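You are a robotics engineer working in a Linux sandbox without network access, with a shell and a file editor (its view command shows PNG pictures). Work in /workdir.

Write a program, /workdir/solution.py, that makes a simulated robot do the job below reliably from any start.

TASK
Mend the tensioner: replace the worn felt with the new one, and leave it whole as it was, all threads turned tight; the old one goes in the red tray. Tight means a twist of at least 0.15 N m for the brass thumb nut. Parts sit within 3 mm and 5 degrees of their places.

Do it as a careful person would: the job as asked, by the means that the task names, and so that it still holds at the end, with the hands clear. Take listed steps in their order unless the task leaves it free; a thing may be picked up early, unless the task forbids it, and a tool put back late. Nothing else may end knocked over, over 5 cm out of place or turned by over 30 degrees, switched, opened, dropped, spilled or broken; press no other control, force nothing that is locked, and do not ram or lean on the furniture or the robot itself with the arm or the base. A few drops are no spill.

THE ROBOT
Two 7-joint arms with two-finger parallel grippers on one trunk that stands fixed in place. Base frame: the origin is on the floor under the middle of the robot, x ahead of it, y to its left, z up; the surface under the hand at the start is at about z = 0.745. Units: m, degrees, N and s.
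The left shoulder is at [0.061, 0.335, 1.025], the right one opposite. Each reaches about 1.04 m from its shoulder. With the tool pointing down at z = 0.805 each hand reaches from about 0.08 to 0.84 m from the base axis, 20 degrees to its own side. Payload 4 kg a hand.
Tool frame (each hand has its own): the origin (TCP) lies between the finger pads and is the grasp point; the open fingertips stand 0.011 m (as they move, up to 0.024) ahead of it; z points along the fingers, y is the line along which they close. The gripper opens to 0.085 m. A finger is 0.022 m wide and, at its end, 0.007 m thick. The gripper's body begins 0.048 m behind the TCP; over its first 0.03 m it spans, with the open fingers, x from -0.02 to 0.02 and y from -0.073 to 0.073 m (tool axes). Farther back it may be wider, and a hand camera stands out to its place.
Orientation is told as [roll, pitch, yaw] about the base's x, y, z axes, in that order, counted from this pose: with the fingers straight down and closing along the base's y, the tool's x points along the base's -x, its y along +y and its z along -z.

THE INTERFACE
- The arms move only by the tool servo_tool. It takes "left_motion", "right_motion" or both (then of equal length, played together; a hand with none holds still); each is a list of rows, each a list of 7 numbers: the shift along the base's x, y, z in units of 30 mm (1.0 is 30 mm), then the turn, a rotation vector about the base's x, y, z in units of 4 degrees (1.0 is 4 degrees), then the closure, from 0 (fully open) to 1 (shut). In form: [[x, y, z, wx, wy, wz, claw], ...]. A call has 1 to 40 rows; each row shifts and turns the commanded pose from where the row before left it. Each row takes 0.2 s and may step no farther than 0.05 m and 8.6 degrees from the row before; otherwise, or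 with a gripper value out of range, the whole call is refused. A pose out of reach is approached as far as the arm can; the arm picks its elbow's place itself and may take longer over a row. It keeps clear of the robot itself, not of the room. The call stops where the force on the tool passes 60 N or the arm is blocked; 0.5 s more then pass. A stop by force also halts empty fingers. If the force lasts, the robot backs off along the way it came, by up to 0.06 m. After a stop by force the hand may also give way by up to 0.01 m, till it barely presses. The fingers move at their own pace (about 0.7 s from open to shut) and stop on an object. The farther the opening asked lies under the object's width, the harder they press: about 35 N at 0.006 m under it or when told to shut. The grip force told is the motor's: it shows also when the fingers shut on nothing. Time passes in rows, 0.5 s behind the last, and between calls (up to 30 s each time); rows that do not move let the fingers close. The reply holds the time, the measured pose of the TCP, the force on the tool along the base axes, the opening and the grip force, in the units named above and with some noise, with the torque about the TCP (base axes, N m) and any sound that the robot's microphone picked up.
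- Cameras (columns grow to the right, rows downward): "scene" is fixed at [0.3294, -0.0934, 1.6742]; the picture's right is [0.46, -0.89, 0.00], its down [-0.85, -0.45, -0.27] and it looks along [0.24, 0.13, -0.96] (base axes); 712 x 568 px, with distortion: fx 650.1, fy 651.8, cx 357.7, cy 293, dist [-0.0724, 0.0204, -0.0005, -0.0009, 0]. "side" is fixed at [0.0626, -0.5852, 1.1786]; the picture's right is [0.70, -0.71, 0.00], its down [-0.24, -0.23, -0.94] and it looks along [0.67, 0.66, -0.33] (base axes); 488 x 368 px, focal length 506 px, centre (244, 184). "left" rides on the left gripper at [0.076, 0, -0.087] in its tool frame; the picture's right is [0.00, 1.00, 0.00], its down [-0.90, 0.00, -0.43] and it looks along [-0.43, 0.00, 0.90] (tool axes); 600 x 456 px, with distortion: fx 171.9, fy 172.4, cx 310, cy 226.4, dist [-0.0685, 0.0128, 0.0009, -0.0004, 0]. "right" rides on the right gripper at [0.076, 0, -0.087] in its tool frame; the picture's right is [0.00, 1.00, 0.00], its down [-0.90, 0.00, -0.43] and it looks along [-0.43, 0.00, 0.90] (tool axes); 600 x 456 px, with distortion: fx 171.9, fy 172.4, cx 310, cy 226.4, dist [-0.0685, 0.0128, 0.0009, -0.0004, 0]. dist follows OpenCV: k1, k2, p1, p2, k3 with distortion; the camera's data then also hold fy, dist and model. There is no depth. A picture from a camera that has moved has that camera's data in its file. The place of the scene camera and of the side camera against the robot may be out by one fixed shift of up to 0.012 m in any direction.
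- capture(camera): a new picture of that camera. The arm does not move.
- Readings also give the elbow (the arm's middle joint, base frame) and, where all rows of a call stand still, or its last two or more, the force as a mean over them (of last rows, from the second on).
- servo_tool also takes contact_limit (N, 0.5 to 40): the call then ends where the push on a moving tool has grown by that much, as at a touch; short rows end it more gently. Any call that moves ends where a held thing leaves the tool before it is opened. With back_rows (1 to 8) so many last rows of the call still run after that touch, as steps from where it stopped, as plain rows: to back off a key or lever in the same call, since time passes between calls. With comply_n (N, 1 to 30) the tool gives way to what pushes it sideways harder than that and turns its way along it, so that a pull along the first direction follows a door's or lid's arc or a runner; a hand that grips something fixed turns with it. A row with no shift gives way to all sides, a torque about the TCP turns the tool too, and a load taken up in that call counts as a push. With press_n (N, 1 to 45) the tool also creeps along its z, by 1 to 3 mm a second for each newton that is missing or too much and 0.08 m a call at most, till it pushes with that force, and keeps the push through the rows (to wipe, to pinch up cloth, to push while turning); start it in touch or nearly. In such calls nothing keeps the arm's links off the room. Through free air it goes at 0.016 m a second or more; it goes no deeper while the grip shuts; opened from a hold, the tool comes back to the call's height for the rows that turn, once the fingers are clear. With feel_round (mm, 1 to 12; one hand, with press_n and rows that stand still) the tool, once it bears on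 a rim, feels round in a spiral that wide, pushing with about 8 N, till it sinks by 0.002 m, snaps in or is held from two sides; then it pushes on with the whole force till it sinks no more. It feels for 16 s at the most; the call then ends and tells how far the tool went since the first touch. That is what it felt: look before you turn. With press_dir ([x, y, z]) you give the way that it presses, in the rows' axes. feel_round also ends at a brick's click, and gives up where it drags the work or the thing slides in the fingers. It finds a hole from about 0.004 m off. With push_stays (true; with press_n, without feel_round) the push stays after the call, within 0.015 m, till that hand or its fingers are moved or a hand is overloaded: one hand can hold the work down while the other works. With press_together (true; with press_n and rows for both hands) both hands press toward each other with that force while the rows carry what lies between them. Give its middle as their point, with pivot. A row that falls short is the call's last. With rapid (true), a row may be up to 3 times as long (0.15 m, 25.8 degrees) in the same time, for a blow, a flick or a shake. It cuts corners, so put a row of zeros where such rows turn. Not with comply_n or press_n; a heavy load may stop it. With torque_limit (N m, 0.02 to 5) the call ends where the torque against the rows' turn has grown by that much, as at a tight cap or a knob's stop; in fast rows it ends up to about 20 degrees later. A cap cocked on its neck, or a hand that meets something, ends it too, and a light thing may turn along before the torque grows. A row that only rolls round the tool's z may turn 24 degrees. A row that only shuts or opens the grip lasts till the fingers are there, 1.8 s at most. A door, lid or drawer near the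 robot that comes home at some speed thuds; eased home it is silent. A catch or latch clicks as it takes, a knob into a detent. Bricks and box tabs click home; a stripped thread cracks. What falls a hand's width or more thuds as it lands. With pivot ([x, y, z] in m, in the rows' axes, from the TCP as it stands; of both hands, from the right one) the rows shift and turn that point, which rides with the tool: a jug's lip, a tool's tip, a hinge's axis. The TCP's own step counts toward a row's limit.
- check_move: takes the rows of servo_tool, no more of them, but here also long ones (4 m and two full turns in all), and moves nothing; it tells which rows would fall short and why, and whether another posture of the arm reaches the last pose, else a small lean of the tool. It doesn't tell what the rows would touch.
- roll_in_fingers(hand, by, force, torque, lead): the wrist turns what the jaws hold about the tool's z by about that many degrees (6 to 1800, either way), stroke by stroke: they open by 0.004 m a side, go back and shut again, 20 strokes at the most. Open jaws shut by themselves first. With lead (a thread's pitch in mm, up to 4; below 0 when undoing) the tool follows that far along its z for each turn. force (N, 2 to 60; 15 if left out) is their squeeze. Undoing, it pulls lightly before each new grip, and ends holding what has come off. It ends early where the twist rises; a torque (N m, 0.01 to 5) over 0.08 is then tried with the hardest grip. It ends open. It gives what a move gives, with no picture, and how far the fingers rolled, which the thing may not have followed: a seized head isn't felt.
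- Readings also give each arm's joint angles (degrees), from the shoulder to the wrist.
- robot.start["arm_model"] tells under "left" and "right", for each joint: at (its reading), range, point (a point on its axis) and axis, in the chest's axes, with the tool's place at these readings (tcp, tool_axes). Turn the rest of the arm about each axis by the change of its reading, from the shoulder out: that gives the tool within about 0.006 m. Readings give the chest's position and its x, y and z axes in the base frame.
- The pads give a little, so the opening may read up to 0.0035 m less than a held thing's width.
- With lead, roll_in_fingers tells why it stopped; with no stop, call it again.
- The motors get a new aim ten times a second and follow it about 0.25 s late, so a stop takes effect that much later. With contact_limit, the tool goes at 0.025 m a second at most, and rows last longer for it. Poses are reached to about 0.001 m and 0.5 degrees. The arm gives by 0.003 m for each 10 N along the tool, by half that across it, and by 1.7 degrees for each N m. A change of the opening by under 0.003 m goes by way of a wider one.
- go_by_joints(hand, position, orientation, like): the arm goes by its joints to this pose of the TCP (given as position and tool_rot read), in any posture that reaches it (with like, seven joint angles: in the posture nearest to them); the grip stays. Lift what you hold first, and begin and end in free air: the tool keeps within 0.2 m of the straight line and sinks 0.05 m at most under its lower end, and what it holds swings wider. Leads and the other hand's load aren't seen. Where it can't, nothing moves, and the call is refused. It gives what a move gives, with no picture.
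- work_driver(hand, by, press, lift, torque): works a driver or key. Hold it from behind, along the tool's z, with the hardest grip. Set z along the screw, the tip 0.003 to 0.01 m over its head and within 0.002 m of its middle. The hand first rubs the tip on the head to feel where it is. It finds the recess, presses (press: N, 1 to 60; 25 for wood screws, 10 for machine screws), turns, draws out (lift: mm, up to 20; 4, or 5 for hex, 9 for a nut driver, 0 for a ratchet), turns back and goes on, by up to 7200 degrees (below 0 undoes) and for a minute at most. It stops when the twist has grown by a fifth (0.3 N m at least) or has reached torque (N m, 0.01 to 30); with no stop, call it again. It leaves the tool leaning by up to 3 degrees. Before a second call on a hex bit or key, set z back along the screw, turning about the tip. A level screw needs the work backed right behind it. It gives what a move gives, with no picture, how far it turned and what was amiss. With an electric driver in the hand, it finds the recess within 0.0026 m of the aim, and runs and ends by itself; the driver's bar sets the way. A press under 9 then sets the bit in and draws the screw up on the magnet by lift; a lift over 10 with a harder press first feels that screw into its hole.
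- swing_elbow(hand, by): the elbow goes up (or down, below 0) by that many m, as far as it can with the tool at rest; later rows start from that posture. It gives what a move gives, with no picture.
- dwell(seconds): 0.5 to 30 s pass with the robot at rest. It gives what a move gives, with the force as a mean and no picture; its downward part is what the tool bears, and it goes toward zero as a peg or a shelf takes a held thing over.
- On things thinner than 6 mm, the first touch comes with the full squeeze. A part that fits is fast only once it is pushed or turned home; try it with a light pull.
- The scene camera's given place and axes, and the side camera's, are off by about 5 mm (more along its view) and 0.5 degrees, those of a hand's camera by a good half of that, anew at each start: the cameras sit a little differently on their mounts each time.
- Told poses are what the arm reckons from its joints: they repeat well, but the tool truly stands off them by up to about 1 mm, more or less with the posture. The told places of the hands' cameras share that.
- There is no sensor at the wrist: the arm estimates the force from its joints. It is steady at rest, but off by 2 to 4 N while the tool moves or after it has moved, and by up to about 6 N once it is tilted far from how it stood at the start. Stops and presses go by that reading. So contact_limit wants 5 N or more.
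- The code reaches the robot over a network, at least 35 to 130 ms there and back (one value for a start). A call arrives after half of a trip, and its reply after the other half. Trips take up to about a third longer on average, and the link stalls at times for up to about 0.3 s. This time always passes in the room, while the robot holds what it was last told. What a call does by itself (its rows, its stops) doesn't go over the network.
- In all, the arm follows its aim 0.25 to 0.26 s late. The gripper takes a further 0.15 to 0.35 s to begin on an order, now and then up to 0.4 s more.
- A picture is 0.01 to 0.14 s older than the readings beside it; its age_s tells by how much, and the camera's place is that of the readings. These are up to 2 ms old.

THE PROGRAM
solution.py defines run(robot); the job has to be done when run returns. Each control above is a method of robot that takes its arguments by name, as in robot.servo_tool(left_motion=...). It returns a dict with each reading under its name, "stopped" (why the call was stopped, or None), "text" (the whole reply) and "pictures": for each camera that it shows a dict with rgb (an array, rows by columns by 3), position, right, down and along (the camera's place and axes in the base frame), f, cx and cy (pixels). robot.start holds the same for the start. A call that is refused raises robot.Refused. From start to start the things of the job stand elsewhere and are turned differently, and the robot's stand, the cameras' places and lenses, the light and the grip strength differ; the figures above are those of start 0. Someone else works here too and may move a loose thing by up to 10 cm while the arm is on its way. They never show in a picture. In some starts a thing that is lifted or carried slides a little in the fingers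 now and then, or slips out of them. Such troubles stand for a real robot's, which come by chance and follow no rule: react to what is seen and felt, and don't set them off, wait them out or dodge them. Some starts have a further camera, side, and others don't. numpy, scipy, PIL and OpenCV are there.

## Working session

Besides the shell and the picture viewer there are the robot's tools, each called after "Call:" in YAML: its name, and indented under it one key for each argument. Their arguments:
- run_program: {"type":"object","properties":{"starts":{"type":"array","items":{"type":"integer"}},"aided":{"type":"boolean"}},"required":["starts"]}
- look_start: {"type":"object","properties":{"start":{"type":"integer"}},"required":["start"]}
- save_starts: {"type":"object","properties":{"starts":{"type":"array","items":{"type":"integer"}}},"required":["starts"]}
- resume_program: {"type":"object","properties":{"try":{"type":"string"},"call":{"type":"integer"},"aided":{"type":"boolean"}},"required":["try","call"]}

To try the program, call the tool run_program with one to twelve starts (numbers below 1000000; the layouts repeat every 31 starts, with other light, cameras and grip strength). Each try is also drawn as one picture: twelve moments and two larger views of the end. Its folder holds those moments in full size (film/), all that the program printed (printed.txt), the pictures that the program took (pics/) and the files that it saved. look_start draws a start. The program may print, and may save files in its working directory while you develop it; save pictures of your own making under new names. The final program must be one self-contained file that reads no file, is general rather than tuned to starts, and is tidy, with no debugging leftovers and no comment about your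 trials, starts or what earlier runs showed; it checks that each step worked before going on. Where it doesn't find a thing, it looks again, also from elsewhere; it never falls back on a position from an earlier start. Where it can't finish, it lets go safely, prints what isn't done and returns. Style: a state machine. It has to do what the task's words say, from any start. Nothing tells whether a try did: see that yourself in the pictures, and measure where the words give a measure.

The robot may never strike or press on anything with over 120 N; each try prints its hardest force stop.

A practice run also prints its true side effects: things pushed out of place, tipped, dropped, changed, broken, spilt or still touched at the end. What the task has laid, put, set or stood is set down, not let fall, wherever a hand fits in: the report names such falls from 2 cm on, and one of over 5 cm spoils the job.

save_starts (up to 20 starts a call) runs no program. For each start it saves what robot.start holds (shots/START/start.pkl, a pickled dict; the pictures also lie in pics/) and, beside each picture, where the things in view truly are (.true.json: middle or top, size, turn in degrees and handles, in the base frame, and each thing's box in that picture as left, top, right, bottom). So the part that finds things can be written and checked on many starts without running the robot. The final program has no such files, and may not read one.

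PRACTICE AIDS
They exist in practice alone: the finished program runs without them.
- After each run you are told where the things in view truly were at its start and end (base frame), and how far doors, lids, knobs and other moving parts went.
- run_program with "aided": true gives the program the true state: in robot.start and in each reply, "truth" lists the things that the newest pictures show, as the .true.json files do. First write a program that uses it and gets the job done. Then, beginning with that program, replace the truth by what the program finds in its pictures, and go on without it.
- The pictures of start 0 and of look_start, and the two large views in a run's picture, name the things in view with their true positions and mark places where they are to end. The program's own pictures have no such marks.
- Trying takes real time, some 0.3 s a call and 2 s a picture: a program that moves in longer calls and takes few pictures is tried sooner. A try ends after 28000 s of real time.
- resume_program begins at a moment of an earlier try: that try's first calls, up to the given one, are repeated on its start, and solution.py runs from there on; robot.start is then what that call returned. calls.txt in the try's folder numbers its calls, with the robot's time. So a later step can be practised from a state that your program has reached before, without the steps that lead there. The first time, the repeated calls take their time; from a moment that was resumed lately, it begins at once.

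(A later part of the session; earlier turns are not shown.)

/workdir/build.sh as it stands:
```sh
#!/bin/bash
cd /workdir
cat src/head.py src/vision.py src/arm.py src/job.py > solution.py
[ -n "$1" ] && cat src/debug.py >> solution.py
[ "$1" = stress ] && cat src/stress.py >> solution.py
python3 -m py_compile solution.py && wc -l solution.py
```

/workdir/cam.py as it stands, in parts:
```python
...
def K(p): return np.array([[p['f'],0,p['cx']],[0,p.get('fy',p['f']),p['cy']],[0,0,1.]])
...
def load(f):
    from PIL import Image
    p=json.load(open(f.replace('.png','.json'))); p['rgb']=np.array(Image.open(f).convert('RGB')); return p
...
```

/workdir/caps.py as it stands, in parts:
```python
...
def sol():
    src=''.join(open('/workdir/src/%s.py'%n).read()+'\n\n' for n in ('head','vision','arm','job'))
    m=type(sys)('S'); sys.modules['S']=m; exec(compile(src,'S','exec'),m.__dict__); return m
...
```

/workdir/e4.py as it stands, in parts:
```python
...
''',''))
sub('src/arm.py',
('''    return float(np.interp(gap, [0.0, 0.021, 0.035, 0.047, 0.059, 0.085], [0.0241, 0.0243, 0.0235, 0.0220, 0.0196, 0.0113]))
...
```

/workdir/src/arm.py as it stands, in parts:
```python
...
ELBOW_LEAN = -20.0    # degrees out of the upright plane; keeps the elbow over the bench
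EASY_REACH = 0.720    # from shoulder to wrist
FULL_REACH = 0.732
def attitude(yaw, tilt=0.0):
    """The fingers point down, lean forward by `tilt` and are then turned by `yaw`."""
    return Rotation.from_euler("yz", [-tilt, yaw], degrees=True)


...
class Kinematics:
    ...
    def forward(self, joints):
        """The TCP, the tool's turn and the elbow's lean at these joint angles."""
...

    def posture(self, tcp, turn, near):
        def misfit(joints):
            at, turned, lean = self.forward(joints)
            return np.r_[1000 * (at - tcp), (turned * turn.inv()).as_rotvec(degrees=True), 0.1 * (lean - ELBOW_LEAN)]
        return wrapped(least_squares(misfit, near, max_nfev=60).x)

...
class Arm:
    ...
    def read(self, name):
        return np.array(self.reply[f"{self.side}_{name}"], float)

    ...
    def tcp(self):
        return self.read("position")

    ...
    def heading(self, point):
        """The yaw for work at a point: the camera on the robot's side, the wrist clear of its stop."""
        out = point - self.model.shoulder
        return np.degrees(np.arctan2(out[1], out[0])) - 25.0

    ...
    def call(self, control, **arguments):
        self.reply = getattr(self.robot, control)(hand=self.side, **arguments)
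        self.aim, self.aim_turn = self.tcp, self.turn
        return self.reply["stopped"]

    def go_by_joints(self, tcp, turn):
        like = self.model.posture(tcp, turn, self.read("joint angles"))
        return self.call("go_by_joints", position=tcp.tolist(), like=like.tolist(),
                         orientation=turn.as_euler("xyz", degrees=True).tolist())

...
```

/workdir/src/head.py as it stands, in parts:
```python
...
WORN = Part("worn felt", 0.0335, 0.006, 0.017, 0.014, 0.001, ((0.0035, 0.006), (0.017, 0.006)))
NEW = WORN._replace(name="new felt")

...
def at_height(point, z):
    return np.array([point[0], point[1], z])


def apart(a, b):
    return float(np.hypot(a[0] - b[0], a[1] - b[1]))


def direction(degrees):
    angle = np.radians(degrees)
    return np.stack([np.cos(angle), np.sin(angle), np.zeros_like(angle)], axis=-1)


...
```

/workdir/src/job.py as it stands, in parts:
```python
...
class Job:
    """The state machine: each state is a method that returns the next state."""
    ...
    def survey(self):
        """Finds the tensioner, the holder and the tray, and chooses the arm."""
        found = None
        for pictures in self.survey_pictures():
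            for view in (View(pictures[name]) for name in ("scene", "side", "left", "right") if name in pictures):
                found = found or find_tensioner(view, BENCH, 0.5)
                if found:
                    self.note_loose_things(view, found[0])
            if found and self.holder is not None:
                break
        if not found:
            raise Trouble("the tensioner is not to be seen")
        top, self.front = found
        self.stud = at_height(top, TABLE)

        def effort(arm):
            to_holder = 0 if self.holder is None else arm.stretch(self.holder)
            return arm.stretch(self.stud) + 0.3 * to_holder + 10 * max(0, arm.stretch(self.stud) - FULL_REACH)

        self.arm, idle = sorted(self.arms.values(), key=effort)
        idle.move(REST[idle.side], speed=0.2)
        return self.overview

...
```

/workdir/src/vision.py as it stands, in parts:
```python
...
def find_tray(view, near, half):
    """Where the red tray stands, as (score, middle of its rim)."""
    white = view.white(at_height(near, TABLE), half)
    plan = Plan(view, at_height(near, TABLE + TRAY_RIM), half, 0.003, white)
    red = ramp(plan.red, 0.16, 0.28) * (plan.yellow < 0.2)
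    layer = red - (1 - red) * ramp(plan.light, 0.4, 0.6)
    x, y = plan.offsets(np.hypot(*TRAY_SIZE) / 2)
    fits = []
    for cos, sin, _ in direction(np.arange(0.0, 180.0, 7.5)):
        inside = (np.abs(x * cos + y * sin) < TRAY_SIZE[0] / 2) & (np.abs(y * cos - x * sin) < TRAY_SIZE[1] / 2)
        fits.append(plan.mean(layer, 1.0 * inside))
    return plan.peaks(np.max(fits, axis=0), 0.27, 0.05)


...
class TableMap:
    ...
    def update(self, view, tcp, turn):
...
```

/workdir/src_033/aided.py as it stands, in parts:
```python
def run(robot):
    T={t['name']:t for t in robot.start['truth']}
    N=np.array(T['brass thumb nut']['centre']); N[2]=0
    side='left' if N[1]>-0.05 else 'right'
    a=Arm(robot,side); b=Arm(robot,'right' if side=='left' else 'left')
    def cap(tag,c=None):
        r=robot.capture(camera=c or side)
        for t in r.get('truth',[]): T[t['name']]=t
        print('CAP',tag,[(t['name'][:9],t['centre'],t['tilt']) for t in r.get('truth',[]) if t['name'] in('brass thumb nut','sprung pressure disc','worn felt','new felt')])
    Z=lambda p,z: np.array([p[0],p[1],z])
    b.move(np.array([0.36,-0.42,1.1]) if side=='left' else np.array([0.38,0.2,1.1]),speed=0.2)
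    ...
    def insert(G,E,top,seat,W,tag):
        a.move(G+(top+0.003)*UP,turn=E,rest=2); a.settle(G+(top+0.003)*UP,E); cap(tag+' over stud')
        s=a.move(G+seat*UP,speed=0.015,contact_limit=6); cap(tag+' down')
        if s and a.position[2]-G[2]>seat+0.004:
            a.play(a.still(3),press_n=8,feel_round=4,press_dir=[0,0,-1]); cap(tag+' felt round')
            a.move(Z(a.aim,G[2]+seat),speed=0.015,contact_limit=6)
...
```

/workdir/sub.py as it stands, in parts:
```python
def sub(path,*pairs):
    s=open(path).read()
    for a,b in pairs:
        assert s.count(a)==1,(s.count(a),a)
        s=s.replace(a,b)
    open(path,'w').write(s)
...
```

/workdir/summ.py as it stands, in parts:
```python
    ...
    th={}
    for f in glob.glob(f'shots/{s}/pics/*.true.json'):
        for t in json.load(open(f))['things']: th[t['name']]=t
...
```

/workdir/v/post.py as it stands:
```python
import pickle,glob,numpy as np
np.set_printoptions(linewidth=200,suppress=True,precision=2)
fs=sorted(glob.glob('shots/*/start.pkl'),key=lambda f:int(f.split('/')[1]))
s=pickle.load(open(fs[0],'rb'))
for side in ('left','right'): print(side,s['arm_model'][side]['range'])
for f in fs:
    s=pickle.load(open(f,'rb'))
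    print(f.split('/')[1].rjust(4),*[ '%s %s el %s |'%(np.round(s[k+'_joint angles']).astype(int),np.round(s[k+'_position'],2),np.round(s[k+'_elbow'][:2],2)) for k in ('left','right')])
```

Call:
save_starts:
  starts: [209,500,501,502,503,504,505,506,507,508,509,510,511,512,513,514,515,516,517,518]

```text
shots/209: start.pkl, pics/000_scene.true.json, pics/000_right.true.json, pics/000_left.true.json, pics/000_side.true.json
shots/500: start.pkl, pics/000_scene.true.json, pics/000_right.true.json, pics/000_left.true.json, pics/000_side.true.json
shots/501: start.pkl, pics/000_scene.true.json, pics/000_right.true.json, pics/000_left.true.json, pics/000_side.true.json
shots/502: start.pkl, pics/000_scene.true.json, pics/000_right.true.json, pics/000_left.true.json, pics/000_side.true.json
shots/503: start.pkl, pics/000_scene.true.json, pics/000_right.true.json, pics/000_left.true.json, pics/000_side.true.json
shots/504: start.pkl, pics/000_scene.true.json, pics/000_right.true.json, pics/000_left.true.json, pics/000_side.true.json
shots/505: start.pkl, pics/000_scene.true.json, pics/000_right.true.json, pics/000_left.true.json, pics/000_side.true.json
shots/506: start.pkl, pics/000_scene.true.json, pics/000_right.true.json, pics/000_left.true.json, pics/000_side.true.json
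shots/507: start.pkl, pics/000_scene.true.json, pics/000_right.true.json, pics/000_left.true.json, pics/000_side.true.json
shots/508: start.pkl, pics/000_scene.true.json, pics/000_right.true.json, pics/000_left.true.json, pics/000_side.true.json
shots/509: start.pkl, pics/000_scene.true.json, pics/000_right.true.json, pics/000_left.true.json, pics/000_side.true.json
shots/510: start.pkl, pics/000_scene.true.json, pics/000_right.true.json, pics/000_left.true.json, pics/000_side.true.json
shots/511: start.pkl, pics/000_scene.true.json, pics/000_right.true.json, pics/000_left.true.json, pics/000_side.true.json
shots/512: start.pkl, pics/000_scene.true.json, pics/000_right.true.json, pics/000_left.true.json, pics/000_side.true.json
shots/513: start.pkl, pics/000_scene.true.json, pics/000_right.true.json, pics/000_left.true.json, pics/000_side.true.json
shots/514: start.pkl, pics/000_scene.true.json, pics/000_right.true.json, pics/000_left.true.json, pics/000_side.true.json
shots/515: start.pkl, pics/000_scene.true.json, pics/000_right.true.json, pics/000_left.true.json, pics/000_side.true.json
shots/516: start.pkl, pics/000_scene.true.json, pics/000_right.true.json, pics/000_left.true.json, pics/000_side.true.json
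shots/517: start.pkl, pics/000_scene.true.json, pics/000_right.true.json, pics/000_left.true.json, pics/000_side.true.json
shots/518: start.pkl, pics/000_scene.true.json, pics/000_right.true.json, pics/000_left.true.json, pics/000_side.true.json
```

Call:
save_starts:
  starts: [519,520,521,522,523,524,525,526,527,528,529,530,531,532,533,534,535,536,537,538]

```text
shots/519: start.pkl, pics/000_scene.true.json, pics/000_right.true.json, pics/000_left.true.json, pics/000_side.true.json
shots/520: start.pkl, pics/000_scene.true.json, pics/000_right.true.json, pics/000_left.true.json, pics/000_side.true.json
shots/521: start.pkl, pics/000_scene.true.json, pics/000_right.true.json, pics/000_left.true.json, pics/000_side.true.json
shots/522: start.pkl, pics/000_scene.true.json, pics/000_right.true.json, pics/000_left.true.json, pics/000_side.true.json
shots/523: start.pkl, pics/000_scene.true.json, pics/000_right.true.json, pics/000_left.true.json, pics/000_side.true.json
shots/524: start.pkl, pics/000_scene.true.json, pics/000_right.true.json, pics/000_left.true.json, pics/000_side.true.json
shots/525: start.pkl, pics/000_scene.true.json, pics/000_right.true.json, pics/000_left.true.json, pics/000_side.true.json
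shots/526: start.pkl, pics/000_scene.true.json, pics/000_right.true.json, pics/000_left.true.json, pics/000_side.true.json
shots/527: start.pkl, pics/000_scene.true.json, pics/000_right.true.json, pics/000_left.true.json, pics/000_side.true.json
shots/528: start.pkl, pics/000_scene.true.json, pics/000_right.true.json, pics/000_left.true.json, pics/000_side.true.json
shots/529: start.pkl, pics/000_scene.true.json, pics/000_right.true.json, pics/000_left.true.json, pics/000_side.true.json
shots/530: start.pkl, pics/000_scene.true.json, pics/000_right.true.json, pics/000_left.true.json, pics/000_side.true.json
shots/531: start.pkl, pics/000_scene.true.json, pics/000_right.true.json, pics/000_left.true.json, pics/000_side.true.json
shots/532: start.pkl, pics/000_scene.true.json, pics/000_right.true.json, pics/000_left.true.json, pics/000_side.true.json
shots/533: start.pkl, pics/000_scene.true.json, pics/000_right.true.json, pics/000_left.true.json, pics/000_side.true.json
shots/534: start.pkl, pics/000_scene.true.json, pics/000_right.true.json, pics/000_left.true.json, pics/000_side.true.json
shots/535: start.pkl, pics/000_scene.true.json, pics/000_right.true.json, pics/000_left.true.json, pics/000_side.true.json
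shots/536: start.pkl, pics/000_scene.true.json, pics/000_right.true.json, pics/000_left.true.json, pics/000_side.true.json
shots/537: start.pkl, pics/000_scene.true.json, pics/000_right.true.json, pics/000_left.true.json, pics/000_side.true.json
shots/538: start.pkl, pics/000_scene.true.json, pics/000_right.true.json, pics/000_left.true.json, pics/000_side.true.json
```

Call:
save_starts:
  starts: [539,540,541,542,543,544,545,546,547,548,549,550,551,552,553,554,555,556,557,558]

```text
shots/539: start.pkl, pics/000_scene.true.json, pics/000_right.true.json, pics/000_left.true.json, pics/000_side.true.json
shots/540: start.pkl, pics/000_scene.true.json, pics/000_right.true.json, pics/000_left.true.json, pics/000_side.true.json
shots/541: start.pkl, pics/000_scene.true.json, pics/000_right.true.json, pics/000_left.true.json, pics/000_side.true.json
shots/542: start.pkl, pics/000_scene.true.json, pics/000_right.true.json, pics/000_left.true.json, pics/000_side.true.json
shots/543: start.pkl, pics/000_scene.true.json, pics/000_right.true.json, pics/000_left.true.json, pics/000_side.true.json
shots/544: start.pkl, pics/000_scene.true.json, pics/000_right.true.json, pics/000_left.true.json, pics/000_side.true.json
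shots/545: start.pkl, pics/000_scene.true.json, pics/000_right.true.json, pics/000_left.true.json, pics/000_side.true.json
shots/546: start.pkl, pics/000_scene.true.json, pics/000_right.true.json, pics/000_left.true.json, pics/000_side.true.json
shots/547: start.pkl, pics/000_scene.true.json, pics/000_right.true.json, pics/000_left.true.json, pics/000_side.true.json
shots/548: start.pkl, pics/000_scene.true.json, pics/000_right.true.json, pics/000_left.true.json, pics/000_side.true.json
shots/549: start.pkl, pics/000_scene.true.json, pics/000_right.true.json, pics/000_left.true.json, pics/000_side.true.json
shots/550: start.pkl, pics/000_scene.true.json, pics/000_right.true.json, pics/000_left.true.json, pics/000_side.true.json
shots/551: start.pkl, pics/000_scene.true.json, pics/000_right.true.json, pics/000_left.true.json, pics/000_side.true.json
shots/552: start.pkl, pics/000_scene.true.json, pics/000_right.true.json, pics/000_left.true.json, pics/000_side.true.json
shots/553: start.pkl, pics/000_scene.true.json, pics/000_right.true.json, pics/000_left.true.json, pics/000_side.true.json
shots/554: start.pkl, pics/000_scene.true.json, pics/000_right.true.json, pics/000_left.true.json, pics/000_side.true.json
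shots/555: start.pkl, pics/000_scene.true.json, pics/000_right.true.json, pics/000_left.true.json, pics/000_side.true.json
shots/556: start.pkl, pics/000_scene.true.json, pics/000_right.true.json, pics/000_left.true.json, pics/000_side.true.json
shots/557: start.pkl, pics/000_scene.true.json, pics/000_right.true.json, pics/000_left.true.json, pics/000_side.true.json
shots/558: start.pkl, pics/000_scene.true.json, pics/000_right.true.json, pics/000_left.true.json, pics/000_side.true.json
```

Call:
save_starts:
  starts: [559,560,561,562,563,564,565,566,567,568,569,570,571,572,573,574,575,576,577,578]

```text
shots/559: start.pkl, pics/000_scene.true.json, pics/000_right.true.json, pics/000_left.true.json, pics/000_side.true.json
shots/560: start.pkl, pics/000_scene.true.json, pics/000_right.true.json, pics/000_left.true.json, pics/000_side.true.json
shots/561: start.pkl, pics/000_scene.true.json, pics/000_right.true.json, pics/000_left.true.json, pics/000_side.true.json
shots/562: start.pkl, pics/000_scene.true.json, pics/000_right.true.json, pics/000_left.true.json, pics/000_side.true.json
shots/563: start.pkl, pics/000_scene.true.json, pics/000_right.true.json, pics/000_left.true.json, pics/000_side.true.json
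shots/564: start.pkl, pics/000_scene.true.json, pics/000_right.true.json, pics/000_left.true.json, pics/000_side.true.json
shots/565: start.pkl, pics/000_scene.true.json, pics/000_right.true.json, pics/000_left.true.json, pics/000_side.true.json
shots/566: start.pkl, pics/000_scene.true.json, pics/000_right.true.json, pics/000_left.true.json, pics/000_side.true.json
shots/567: start.pkl, pics/000_scene.true.json, pics/000_right.true.json, pics/000_left.true.json, pics/000_side.true.json
shots/568: start.pkl, pics/000_scene.true.json, pics/000_right.true.json, pics/000_left.true.json, pics/000_side.true.json
shots/569: start.pkl, pics/000_scene.true.json, pics/000_right.true.json, pics/000_left.true.json, pics/000_side.true.json
shots/570: start.pkl, pics/000_scene.true.json, pics/000_right.true.json, pics/000_left.true.json, pics/000_side.true.json
shots/571: start.pkl, pics/000_scene.true.json, pics/000_right.true.json, pics/000_left.true.json, pics/000_side.true.json
shots/572: start.pkl, pics/000_scene.true.json, pics/000_right.true.json, pics/000_left.true.json, pics/000_side.true.json
shots/573: start.pkl, pics/000_scene.true.json, pics/000_right.true.json, pics/000_left.true.json, pics/000_side.true.json
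shots/574: start.pkl, pics/000_scene.true.json, pics/000_right.true.json, pics/000_left.true.json, pics/000_side.true.json
shots/575: start.pkl, pics/000_scene.true.json, pics/000_right.true.json, pics/000_left.true.json, pics/000_side.true.json
shots/576: start.pkl, pics/000_scene.true.json, pics/000_right.true.json, pics/000_left.true.json, pics/000_side.true.json
shots/577: start.pkl, pics/000_scene.true.json, pics/000_right.true.json, pics/000_left.true.json, pics/000_side.true.json
shots/578: start.pkl, pics/000_scene.true.json, pics/000_right.true.json, pics/000_left.true.json, pics/000_side.true.json
```

```bash
cd /workdir && python3 - <<'EOF'
from sub import *
sub('src/arm.py',
('''EASY_REACH = 0.720 ''','''ELBOW_AHEAD = np.array([0.0, 40.0, 0.0, 80.0, 0.0, 60.0, 0.0])      # joint angles of the plainest posture
EASY_REACH = 0.720 '''),
('''    def posture(self, tcp, turn, near):
''','''    def posture(self, tcp, turn):
        """The joint angles for a pose, with the elbow ahead of the shoulder and leaning toward the bench."""
'''),
('''least_squares(misfit, near, max_nfev=60)''','''least_squares(misfit, ELBOW_AHEAD, max_nfev=100)'''),
('''        like = self.model.posture(tcp, turn, self.read("joint angles"))
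        return self.call("go_by_joints", position=tcp.tolist(), like=like.tolist(),
''','''        return self.call("go_by_joints", position=tcp.tolist(), like=self.model.posture(tcp, turn).tolist(),
'''))
EOF
cat > v/t15.py <<'EOF'
import sys,json; sys.path.insert(0,'/workdir')
from caps import *
np.set_printoptions(linewidth=200,suppress=True,precision=2)
S=sol()
class R:
    def __init__(s,st): s.start=st
def elbow(K,j):
    turns=S.Rotation.from_rotvec(K.axes*np.radians(j-K.at)[:,None]).as_matrix(); T,sh=np.eye(3),np.zeros(3); P=[]
    for own,p in zip(turns,K.points):
        P.append(T@p+sh); sh=T@(p-own@p)+sh; T=T@own
    return P[3]
rows=[]
for f in sorted(glob.glob('shots/*/start.pkl'),key=lambda f:int(f.split('/')[1])):
    n=int(f.split('/')[1]); st=pickle.load(open(f,'rb'))
    T={}
    for g in glob.glob(f.replace('start.pkl','pics/*.true.json')):
        d=json.load(open(g)); d=d if isinstance(d,list) else d.get('things',d)
        T.update({t['name']:t for t in d})
    J=S.Job(R(st)); moves=[]
    for a in J.arms.values(): a.move=lambda *x,**k: moves.append(1)
    J.survey_pictures=lambda: iter([st['pictures']])
    try: J.survey()
    except S.Trouble as e: print(n,'TROUBLE',e); continue
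    a=J.arm; back=-S.direction(a.heading(J.stud)+25); tcp=S.at_height(J.stud+0.08*back,S.TABLE+0.185); turn=S.attitude(a.heading(J.stud))
    q=a.model.posture(tcp,turn); q0=a.read('joint angles'); at,tt,lean=a.model.forward(q)
    path=[q0+s*(q-q0) for s in np.linspace(0,1,41)]
    E=np.array([elbow(a.model,j) for j in path]); P=np.array([a.model.forward(j)[0] for j in path])
    d=(tcp-P[0])/np.linalg.norm(tcp-P[0]); dev=np.linalg.norm((P-P[0])-np.outer(np.clip((P-P[0])@d,0,np.linalg.norm(tcp-P[0])),d),axis=1).max()
    err=S.apart(J.stud,T['brass thumb nut']['centre']) if 'brass thumb nut' in T else -1
    he=S.apart(J.holder,T['new felt']['centre']) if J.holder is not None and 'new felt' in T else -1
    te=S.apart(J.tray,T['red tray']['centre']) if J.tray is not None and 'red tray' in T else -1
    row=dict(n=n,miss=np.linalg.norm(at-tcp)*1000,lean=lean,dev=dev,sink=min(P[0][2],tcp[2])-P[:,2].min(),out=E[:,1].max()-max(E[0,1],E[-1,1]),ey=E[:,1].max()-J.stud[1],err=err,he=he,te=te)
    rows.append(row)
    if row['miss']>1 or abs(lean+20)>1 or dev>0.08 or row['sink']>0.01 or row['out']>0.01 or q0[1]<0 or q[1]<0 or q[5]<0 or abs(q[0])>90 or err>0.025 or he>0.03 or te>0.03 or J.holder is None or J.tray is None:
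        print({k:round(float(v),3) for k,v in row.items()},a.side,q0.round(),q.round(),J.holder is None,J.tray is None)
print(len(rows)); 
for k in rows[0]: print(k,np.percentile([r[k] for r in rows],[0,50,90,100]).round(3).tolist())
EOF
python3 v/t15.py; python3 v/post.py | awk '{ if ($1+0>=200) print }' | python3 -c "
import sys,re
for l in sys.stdin:
    J=[list(map(int,m.split())) for m in re.findall(r'\[([-\d ]+)\] \[',l)]
    if any(j[1]<5 or abs(j[0])>60 or abs(j[2])>90 for j in J): print(l.rstrip())"
```

```text
{'n': 6.0, 'miss': 0.0, 'lean': -20.0, 'dev': 0.042, 'sink': 0.014, 'out': 0.0, 'ey': 0.036, 'err': 0.009, 'he': 0.016, 'te': 0.007} right [  36.   27.   66.   96.  -25.   74. -145.] [ -8.  43. -27.  70.  19.  72. 143.] False False
{'n': 17.0, 'miss': 0.0, 'lean': -20.0, 'dev': 0.056, 'sink': 0.013, 'out': 0.0, 'ey': 0.359, 'err': 0.004, 'he': 0.004, 'te': 0.001} left [-54.  32. -90.  89.  32.  90. 144.] [  27.   47.   28.   61.  -20.   77. -143.] False False
{'n': 59.0, 'miss': 0.0, 'lean': -20.0, 'dev': 0.043, 'sink': 0.011, 'out': 0.0, 'ey': 0.013, 'err': 0.014, 'he': 0.013, 'te': -1.0} right [  34.   27.   66.   92.  -25.   78. -145.] [ -6.  43. -27.  70.  19.  72. 143.] False False
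{'n': 209.0, 'miss': 0.0, 'lean': -20.0, 'dev': 0.11, 'sink': -0.0, 'out': 0.0, 'ey': 0.318, 'err': 0.013, 'he': 0.013, 'te': 0.017} left [128. -22.  89.  93.  22.  87. 140.] [  35.   41.   30.   73.  -20.   72. -140.] False False
{'n': 502.0, 'miss': 0.0, 'lean': -20.0, 'dev': 0.054, 'sink': 0.018, 'out': 0.0, 'ey': 0.05, 'err': 0.01, 'he': 0.012, 'te': 0.008} right [  37.   33.   66.   87.  -30.   79. -149.] [ -6.  43. -27.  69.  19.  72. 143.] False False
{'n': 533.0, 'miss': 0.0, 'lean': -20.0, 'dev': 0.148, 'sink': -0.0, 'out': 0.103, 'ey': -0.023, 'err': 0.016, 'he': 0.013, 'te': 0.015} right [117. -32.  81.  91.  32.  94. 145.] [ -7.  41. -28.  73.  19.  70. 141.] False False
{'n': 537.0, 'miss': 0.0, 'lean': -20.0, 'dev': 0.1, 'sink': 0.0, 'out': 0.0, 'ey': 0.333, 'err': 0.016, 'he': 0.014, 'te': 0.017} left [  -1.   40.   76.   90.  -40.   81. -100.] [  41.   45.   28.   63.  -20.   76. -142.] False False
{'n': 564.0, 'miss': 0.0, 'lean': -20.0, 'dev': 0.075, 'sink': 0.033, 'out': 0.0, 'ey': 0.075, 'err': 0.008, 'he': 0.004, 'te': 0.006} right [  40.   37.   79.   91.  -37.   83. -139.] [ -7.  42. -28.  72.  19.  71. 142.] False False
131
n [0.0, 513.0, 565.0, 578.0]
miss [0.0, 0.0, 0.0, 0.0]
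lean [-20.0, -20.0, -20.0, -20.0]
dev [0.006, 0.019, 0.037, 0.148]
sink [-0.0, 0.0, 0.001, 0.033]
out [0.0, 0.0, 0.0, 0.103]
ey [-0.121, 0.258, 0.317, 0.359]
err [0.0, 0.01, 0.016, 0.022]
he [0.001, 0.01, 0.018, 0.029]
te [-1.0, 0.009, 0.017, 0.024]
 209 [128 -22  89  93  22  87 140] [0.4  0.23 1.1 ] el [0.16 0.44] | [  9  23 -31  82  12  79 139] [ 0.45 -0.11  1.05] el [ 0.22 -0.31] |
 527 [  9  20  -6  88   2  72 165] [0.49 0.23 1.01] el [0.2  0.31] | [132 -40  99  90  40  84 145] [ 0.5  -0.34  1.01] el [ 0.24 -0.52] |
 533 [  4  34 -37  71  20  81 141] [0.53 0.12 1.02] el [0.29 0.32] | [117 -32  81  91  32  94 145] [ 0.42 -0.34  1.1 ] el [ 0.17 -0.52] |
```

```bash
cd /workdir && ./build.sh debug && cat >> solution.py <<'EOF'
def _cal(self):
    print('joints',self.arm.side,self.arm.read('joint angles').tolist(),[l for l in self.arm.reply['text'].split('\n') if 'hardest' in l or 'leant' in l])
    return None
Job.calibrate=_cal
EOF
```

```text
1391 solution.py
```

Call:
run_program:
  starts: [209,533,527,537,564]
  aided: true

```text
start 209: the program ran to its end; ended at 20 s after 4 calls; force stops 0; side effects: none; picture: runs/040_start209/film.png
truly, at the start (base frame, m): new felt middle [0.643, 0.325, 0.766], turned -93.0 degrees; sprung pressure disc middle [0.67, 0.11, 0.772], turned -90.0 degrees; brass thumb nut middle [0.67, 0.11, 0.786], turned -90.0 degrees; worn felt middle [0.67, 0.11, 0.762], turned -90.0 degrees; scrap dish top [0.62, -0.12, 0.749], turned -90.0 degrees; red tray middle [0.62, -0.12, 0.755], turned -90.0 degrees; coil turns tester middle [0.615, -0.343, 0.802], turned 0.0 degrees; tester power slider middle [0.565, -0.42, 0.783], slid to 0.0 (shut 0.0, open 0.018); felt holder middle [0.643, 0.325, 0.759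], turned -93.0 degrees
truly, at the end (base frame, m): new felt middle [0.643, 0.325, 0.766], turned -93.0 degrees; sprung pressure disc middle [0.67, 0.11, 0.772], turned -90.0 degrees; brass thumb nut middle [0.67, 0.11, 0.786], turned -90.0 degrees; worn felt middle [0.67, 0.11, 0.762], turned -90.0 degrees; scrap dish top [0.62, -0.12, 0.749], turned -90.0 degrees; felt holder middle [0.643, 0.325, 0.759], turned -93.0 degrees; tensioner leaflet middle [0.846, 0.097, 0.878], turned -97.0 degrees; red tray middle [0.62, -0.12, 0.755], turned -90.0 degrees; tester power slider middle [0.565, -0.42, 0.783], slid to 0.0 (shut 0.0, open 0.018); coil turns tester middle [0.615, -0.343, 0.802], turned 0.0 degrees; blue test button middle [0.639, -0.42, 0.776], slid to -0.0 (shut 0.0, open 0.003)
truly, parts that move: tester power slider slides from 0 (shut) to 18 (open) mm: 0 at the start, 0 to 0 on the way, 0 at the end; blue test button slides from 0 (shut) to 3 (open) mm: -0 at the start, -0 to -0 on the way, -0 at the end
joints left [34.7, 41.0, 30.2, 72.4, -20.4, 72.0, -140.2] []
left 8 setbacks 0

start 533: the program ran to its end; ended at 10 s after 4 calls; force stops 0; side effects: none; picture: runs/040_start533/film.png
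truly, at the start (base frame, m): new felt middle [0.784, -0.016, 0.766], turned -103.0 degrees; sprung pressure disc middle [0.693, -0.255, 0.772], turned -135.0 degrees; brass thumb nut middle [0.693, -0.255, 0.786], turned -135.0 degrees; worn felt middle [0.693, -0.255, 0.762], turned -135.0 degrees; scrap dish top [0.706, -0.106, 0.749], turned 120.0 degrees; coil turns tester middle [0.334, -0.536, 0.802], turned -45.0 degrees; red tray middle [0.706, -0.106, 0.755], turned 120.0 degrees; felt holder middle [0.784, -0.016, 0.759], turned -103.0 degrees; tester power slider middle [0.244, -0.555, 0.783], slid to 0.0 (shut 0.0, open 0.018); blue test button middle [0.296, -0.607, 0.776], slid to -0.0 (shut 0.0, open 0.003)
truly, at the end (base frame, m): new felt middle [0.784, -0.016, 0.766], turned -103.0 degrees; sprung pressure disc middle [0.693, -0.255, 0.772], turned -135.0 degrees; brass thumb nut middle [0.693, -0.255, 0.786], turned -135.0 degrees; worn felt middle [0.693, -0.255, 0.762], turned -135.0 degrees; scrap dish top [0.706, -0.106, 0.749], turned 120.0 degrees; red tray middle [0.706, -0.106, 0.755], turned 120.0 degrees; tensioner leaflet middle [0.872, -0.324, 0.878], turned -134.0 degrees; felt holder middle [0.784, -0.016, 0.759], turned -103.0 degrees; coil turns tester middle [0.334, -0.536, 0.802], turned -45.0 degrees
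truly, parts that move: tester power slider slides from 0 (shut) to 18 (open) mm: 0 at the start, 0 to 0 on the way, 0 at the end; blue test button slides from 0 (shut) to 3 (open) mm: -0 at the start, -0 to -0 on the way, -0 at the end
joints right [-7.0, 41.0, -28.2, 73.5, 19.3, 69.9, 141.3] []
left 8 setbacks 0

start 527: the program ran to its end; ended at 19 s after 4 calls; force stops 0; side effects: none; picture: runs/040_start527/film.png
truly, at the start (base frame, m): new felt middle [0.614, 0.238, 0.766], turned -72.0 degrees; sprung pressure disc middle [0.67, 0.01, 0.772], turned -90.0 degrees; brass thumb nut middle [0.67, 0.01, 0.786], turned -90.0 degrees; worn felt middle [0.67, 0.01, 0.762], turned -90.0 degrees; scrap dish top [0.62, -0.22, 0.749], turned -90.0 degrees; coil turns tester middle [0.615, -0.442, 0.802], turned 0.0 degrees; felt holder middle [0.614, 0.238, 0.759], turned -72.0 degrees; tester power slider middle [0.565, -0.52, 0.783], slid to 0.0 (shut 0.0, open 0.018); red tray middle [0.62, -0.22, 0.755], turned -90.0 degrees; blue test button middle [0.639, -0.52, 0.776], slid to -0.0 (shut 0.0, open 0.003); tensioner leaflet middle [0.841, 0.012, 0.878], turned -87.0 degrees
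truly, at the end (base frame, m): new felt middle [0.614, 0.238, 0.766], turned -72.0 degrees; sprung pressure disc middle [0.67, 0.01, 0.772], turned -90.0 degrees; brass thumb nut middle [0.67, 0.01, 0.786], turned -90.0 degrees; scrap dish top [0.62, -0.22, 0.749], turned -90.0 degrees; tensioner leaflet middle [0.841, 0.012, 0.878], turned -87.0 degrees; felt holder middle [0.614, 0.238, 0.759], turned -72.0 degrees; red tray middle [0.62, -0.22, 0.755], turned -90.0 degrees; tester power slider middle [0.565, -0.52, 0.783], slid to 0.0 (shut 0.0, open 0.018); coil turns tester middle [0.615, -0.442, 0.802], turned 0.0 degrees; blue test button middle [0.639, -0.52, 0.776], slid to -0.0 (shut 0.0, open 0.003)
truly, parts that move: tester power slider slides from 0 (shut) to 18 (open) mm: 0 at the start, 0 to 0 on the way, 0 at the end; blue test button slides from 0 (shut) to 3 (open) mm: -0 at the start, -0 to -0 on the way, -0 at the end
joints left [39.3, 47.9, 27.3, 57.7, -20.3, 78.4, -142.5] []
left 8 setbacks 0

start 537: the program ran to its end; ended at 6 s after 4 calls; force stops 0; side effects: none; picture: runs/040_start537/film.png
truly, at the start (base frame, m): new felt middle [0.571, 0.222, 0.766], turned -85.0 degrees; sprung pressure disc middle [0.67, 0.01, 0.772], turned -90.0 degrees; brass thumb nut middle [0.67, 0.01, 0.786], turned -90.0 degrees; worn felt middle [0.67, 0.01, 0.762], turned -90.0 degrees; scrap dish top [0.62, -0.22, 0.749], turned -90.0 degrees; coil turns tester middle [0.615, -0.442, 0.802], turned 0.0 degrees; tester power slider middle [0.565, -0.52, 0.783], slid to 0.0 (shut 0.0, open 0.018); red tray middle [0.62, -0.22, 0.755], turned -90.0 degrees; blue test button middle [0.639, -0.52, 0.776], slid to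 -0.0 (shut 0.0, open 0.003)
truly, at the end (base frame, m): new felt middle [0.571, 0.222, 0.766], turned -85.0 degrees; sprung pressure disc middle [0.67, 0.01, 0.772], turned -90.0 degrees; brass thumb nut middle [0.67, 0.01, 0.786], turned -90.0 degrees; worn felt middle [0.67, 0.01, 0.762], turned -90.0 degrees; scrap dish top [0.62, -0.22, 0.749], turned -90.0 degrees; felt holder middle [0.571, 0.222, 0.759], turned -85.0 degrees; tensioner leaflet middle [0.846, 0.053, 0.878], turned -96.0 degrees; red tray middle [0.62, -0.22, 0.755], turned -90.0 degrees; tester power slider middle [0.565, -0.52, 0.783], slid to 0.0 (shut 0.0, open 0.018); coil turns tester middle [0.615, -0.442, 0.802], turned 0.0 degrees; blue test button middle [0.639, -0.52, 0.776], slid to -0.0 (shut 0.0, open 0.003)
truly, parts that move: tester power slider slides from 0 (shut) to 18 (open) mm: 0 at the start, 0 to 0 on the way, 0 at the end; blue test button slides from 0 (shut) to 3 (open) mm: -0 at the start, -0 to -0 on the way, -0 at the end
joints left [41.1, 45.3, 28.6, 63.5, -20.5, 75.9, -141.4] []
left 8 setbacks 0

start 564: the program ran to its end; ended at 18 s after 4 calls; force stops 0; side effects: none; picture: runs/040_start564/film.png
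truly, at the start (base frame, m): new felt middle [0.784, -0.016, 0.766], turned -103.0 degrees; sprung pressure disc middle [0.693, -0.255, 0.772], turned -135.0 degrees; brass thumb nut middle [0.693, -0.255, 0.786], turned -135.0 degrees; worn felt middle [0.693, -0.255, 0.762], turned -135.0 degrees; scrap dish top [0.706, -0.106, 0.749], turned 120.0 degrees; coil turns tester middle [0.334, -0.536, 0.802], turned -45.0 degrees; tester power slider middle [0.244, -0.555, 0.783], slid to 0.0 (shut 0.0, open 0.018); tensioner leaflet middle [0.872, -0.324, 0.878], turned -134.0 degrees; red tray middle [0.706, -0.106, 0.755], turned 120.0 degrees
truly, at the end (base frame, m): new felt middle [0.784, -0.016, 0.766], turned -103.0 degrees; sprung pressure disc middle [0.693, -0.255, 0.772], turned -135.0 degrees; brass thumb nut middle [0.693, -0.255, 0.786], turned -135.0 degrees; worn felt middle [0.693, -0.255, 0.762], turned -135.0 degrees; scrap dish top [0.706, -0.106, 0.749], turned 120.0 degrees; red tray middle [0.706, -0.106, 0.755], turned 120.0 degrees; tensioner leaflet middle [0.872, -0.324, 0.878], turned -134.0 degrees; felt holder middle [0.784, -0.016, 0.759], turned -103.0 degrees; coil turns tester middle [0.334, -0.536, 0.802], turned -45.0 degrees
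truly, parts that move: tester power slider slides from 0 (shut) to 18 (open) mm: 0 at the start, 0 to 0 on the way, 0 at the end
joints right [-6.7, 41.7, -27.0, 71.7, 18.7, 71.1, 142.2] []
left 8 setbacks 0
```

```bash
cd /workdir && ./build.sh && grep -cE "truth|debug|pickle|open\(" solution.py; md5sum solution.py
```

```text
1326 solution.py
0
2ba2e42b2c3376689bd51bd1d0f29030  solution.py
```

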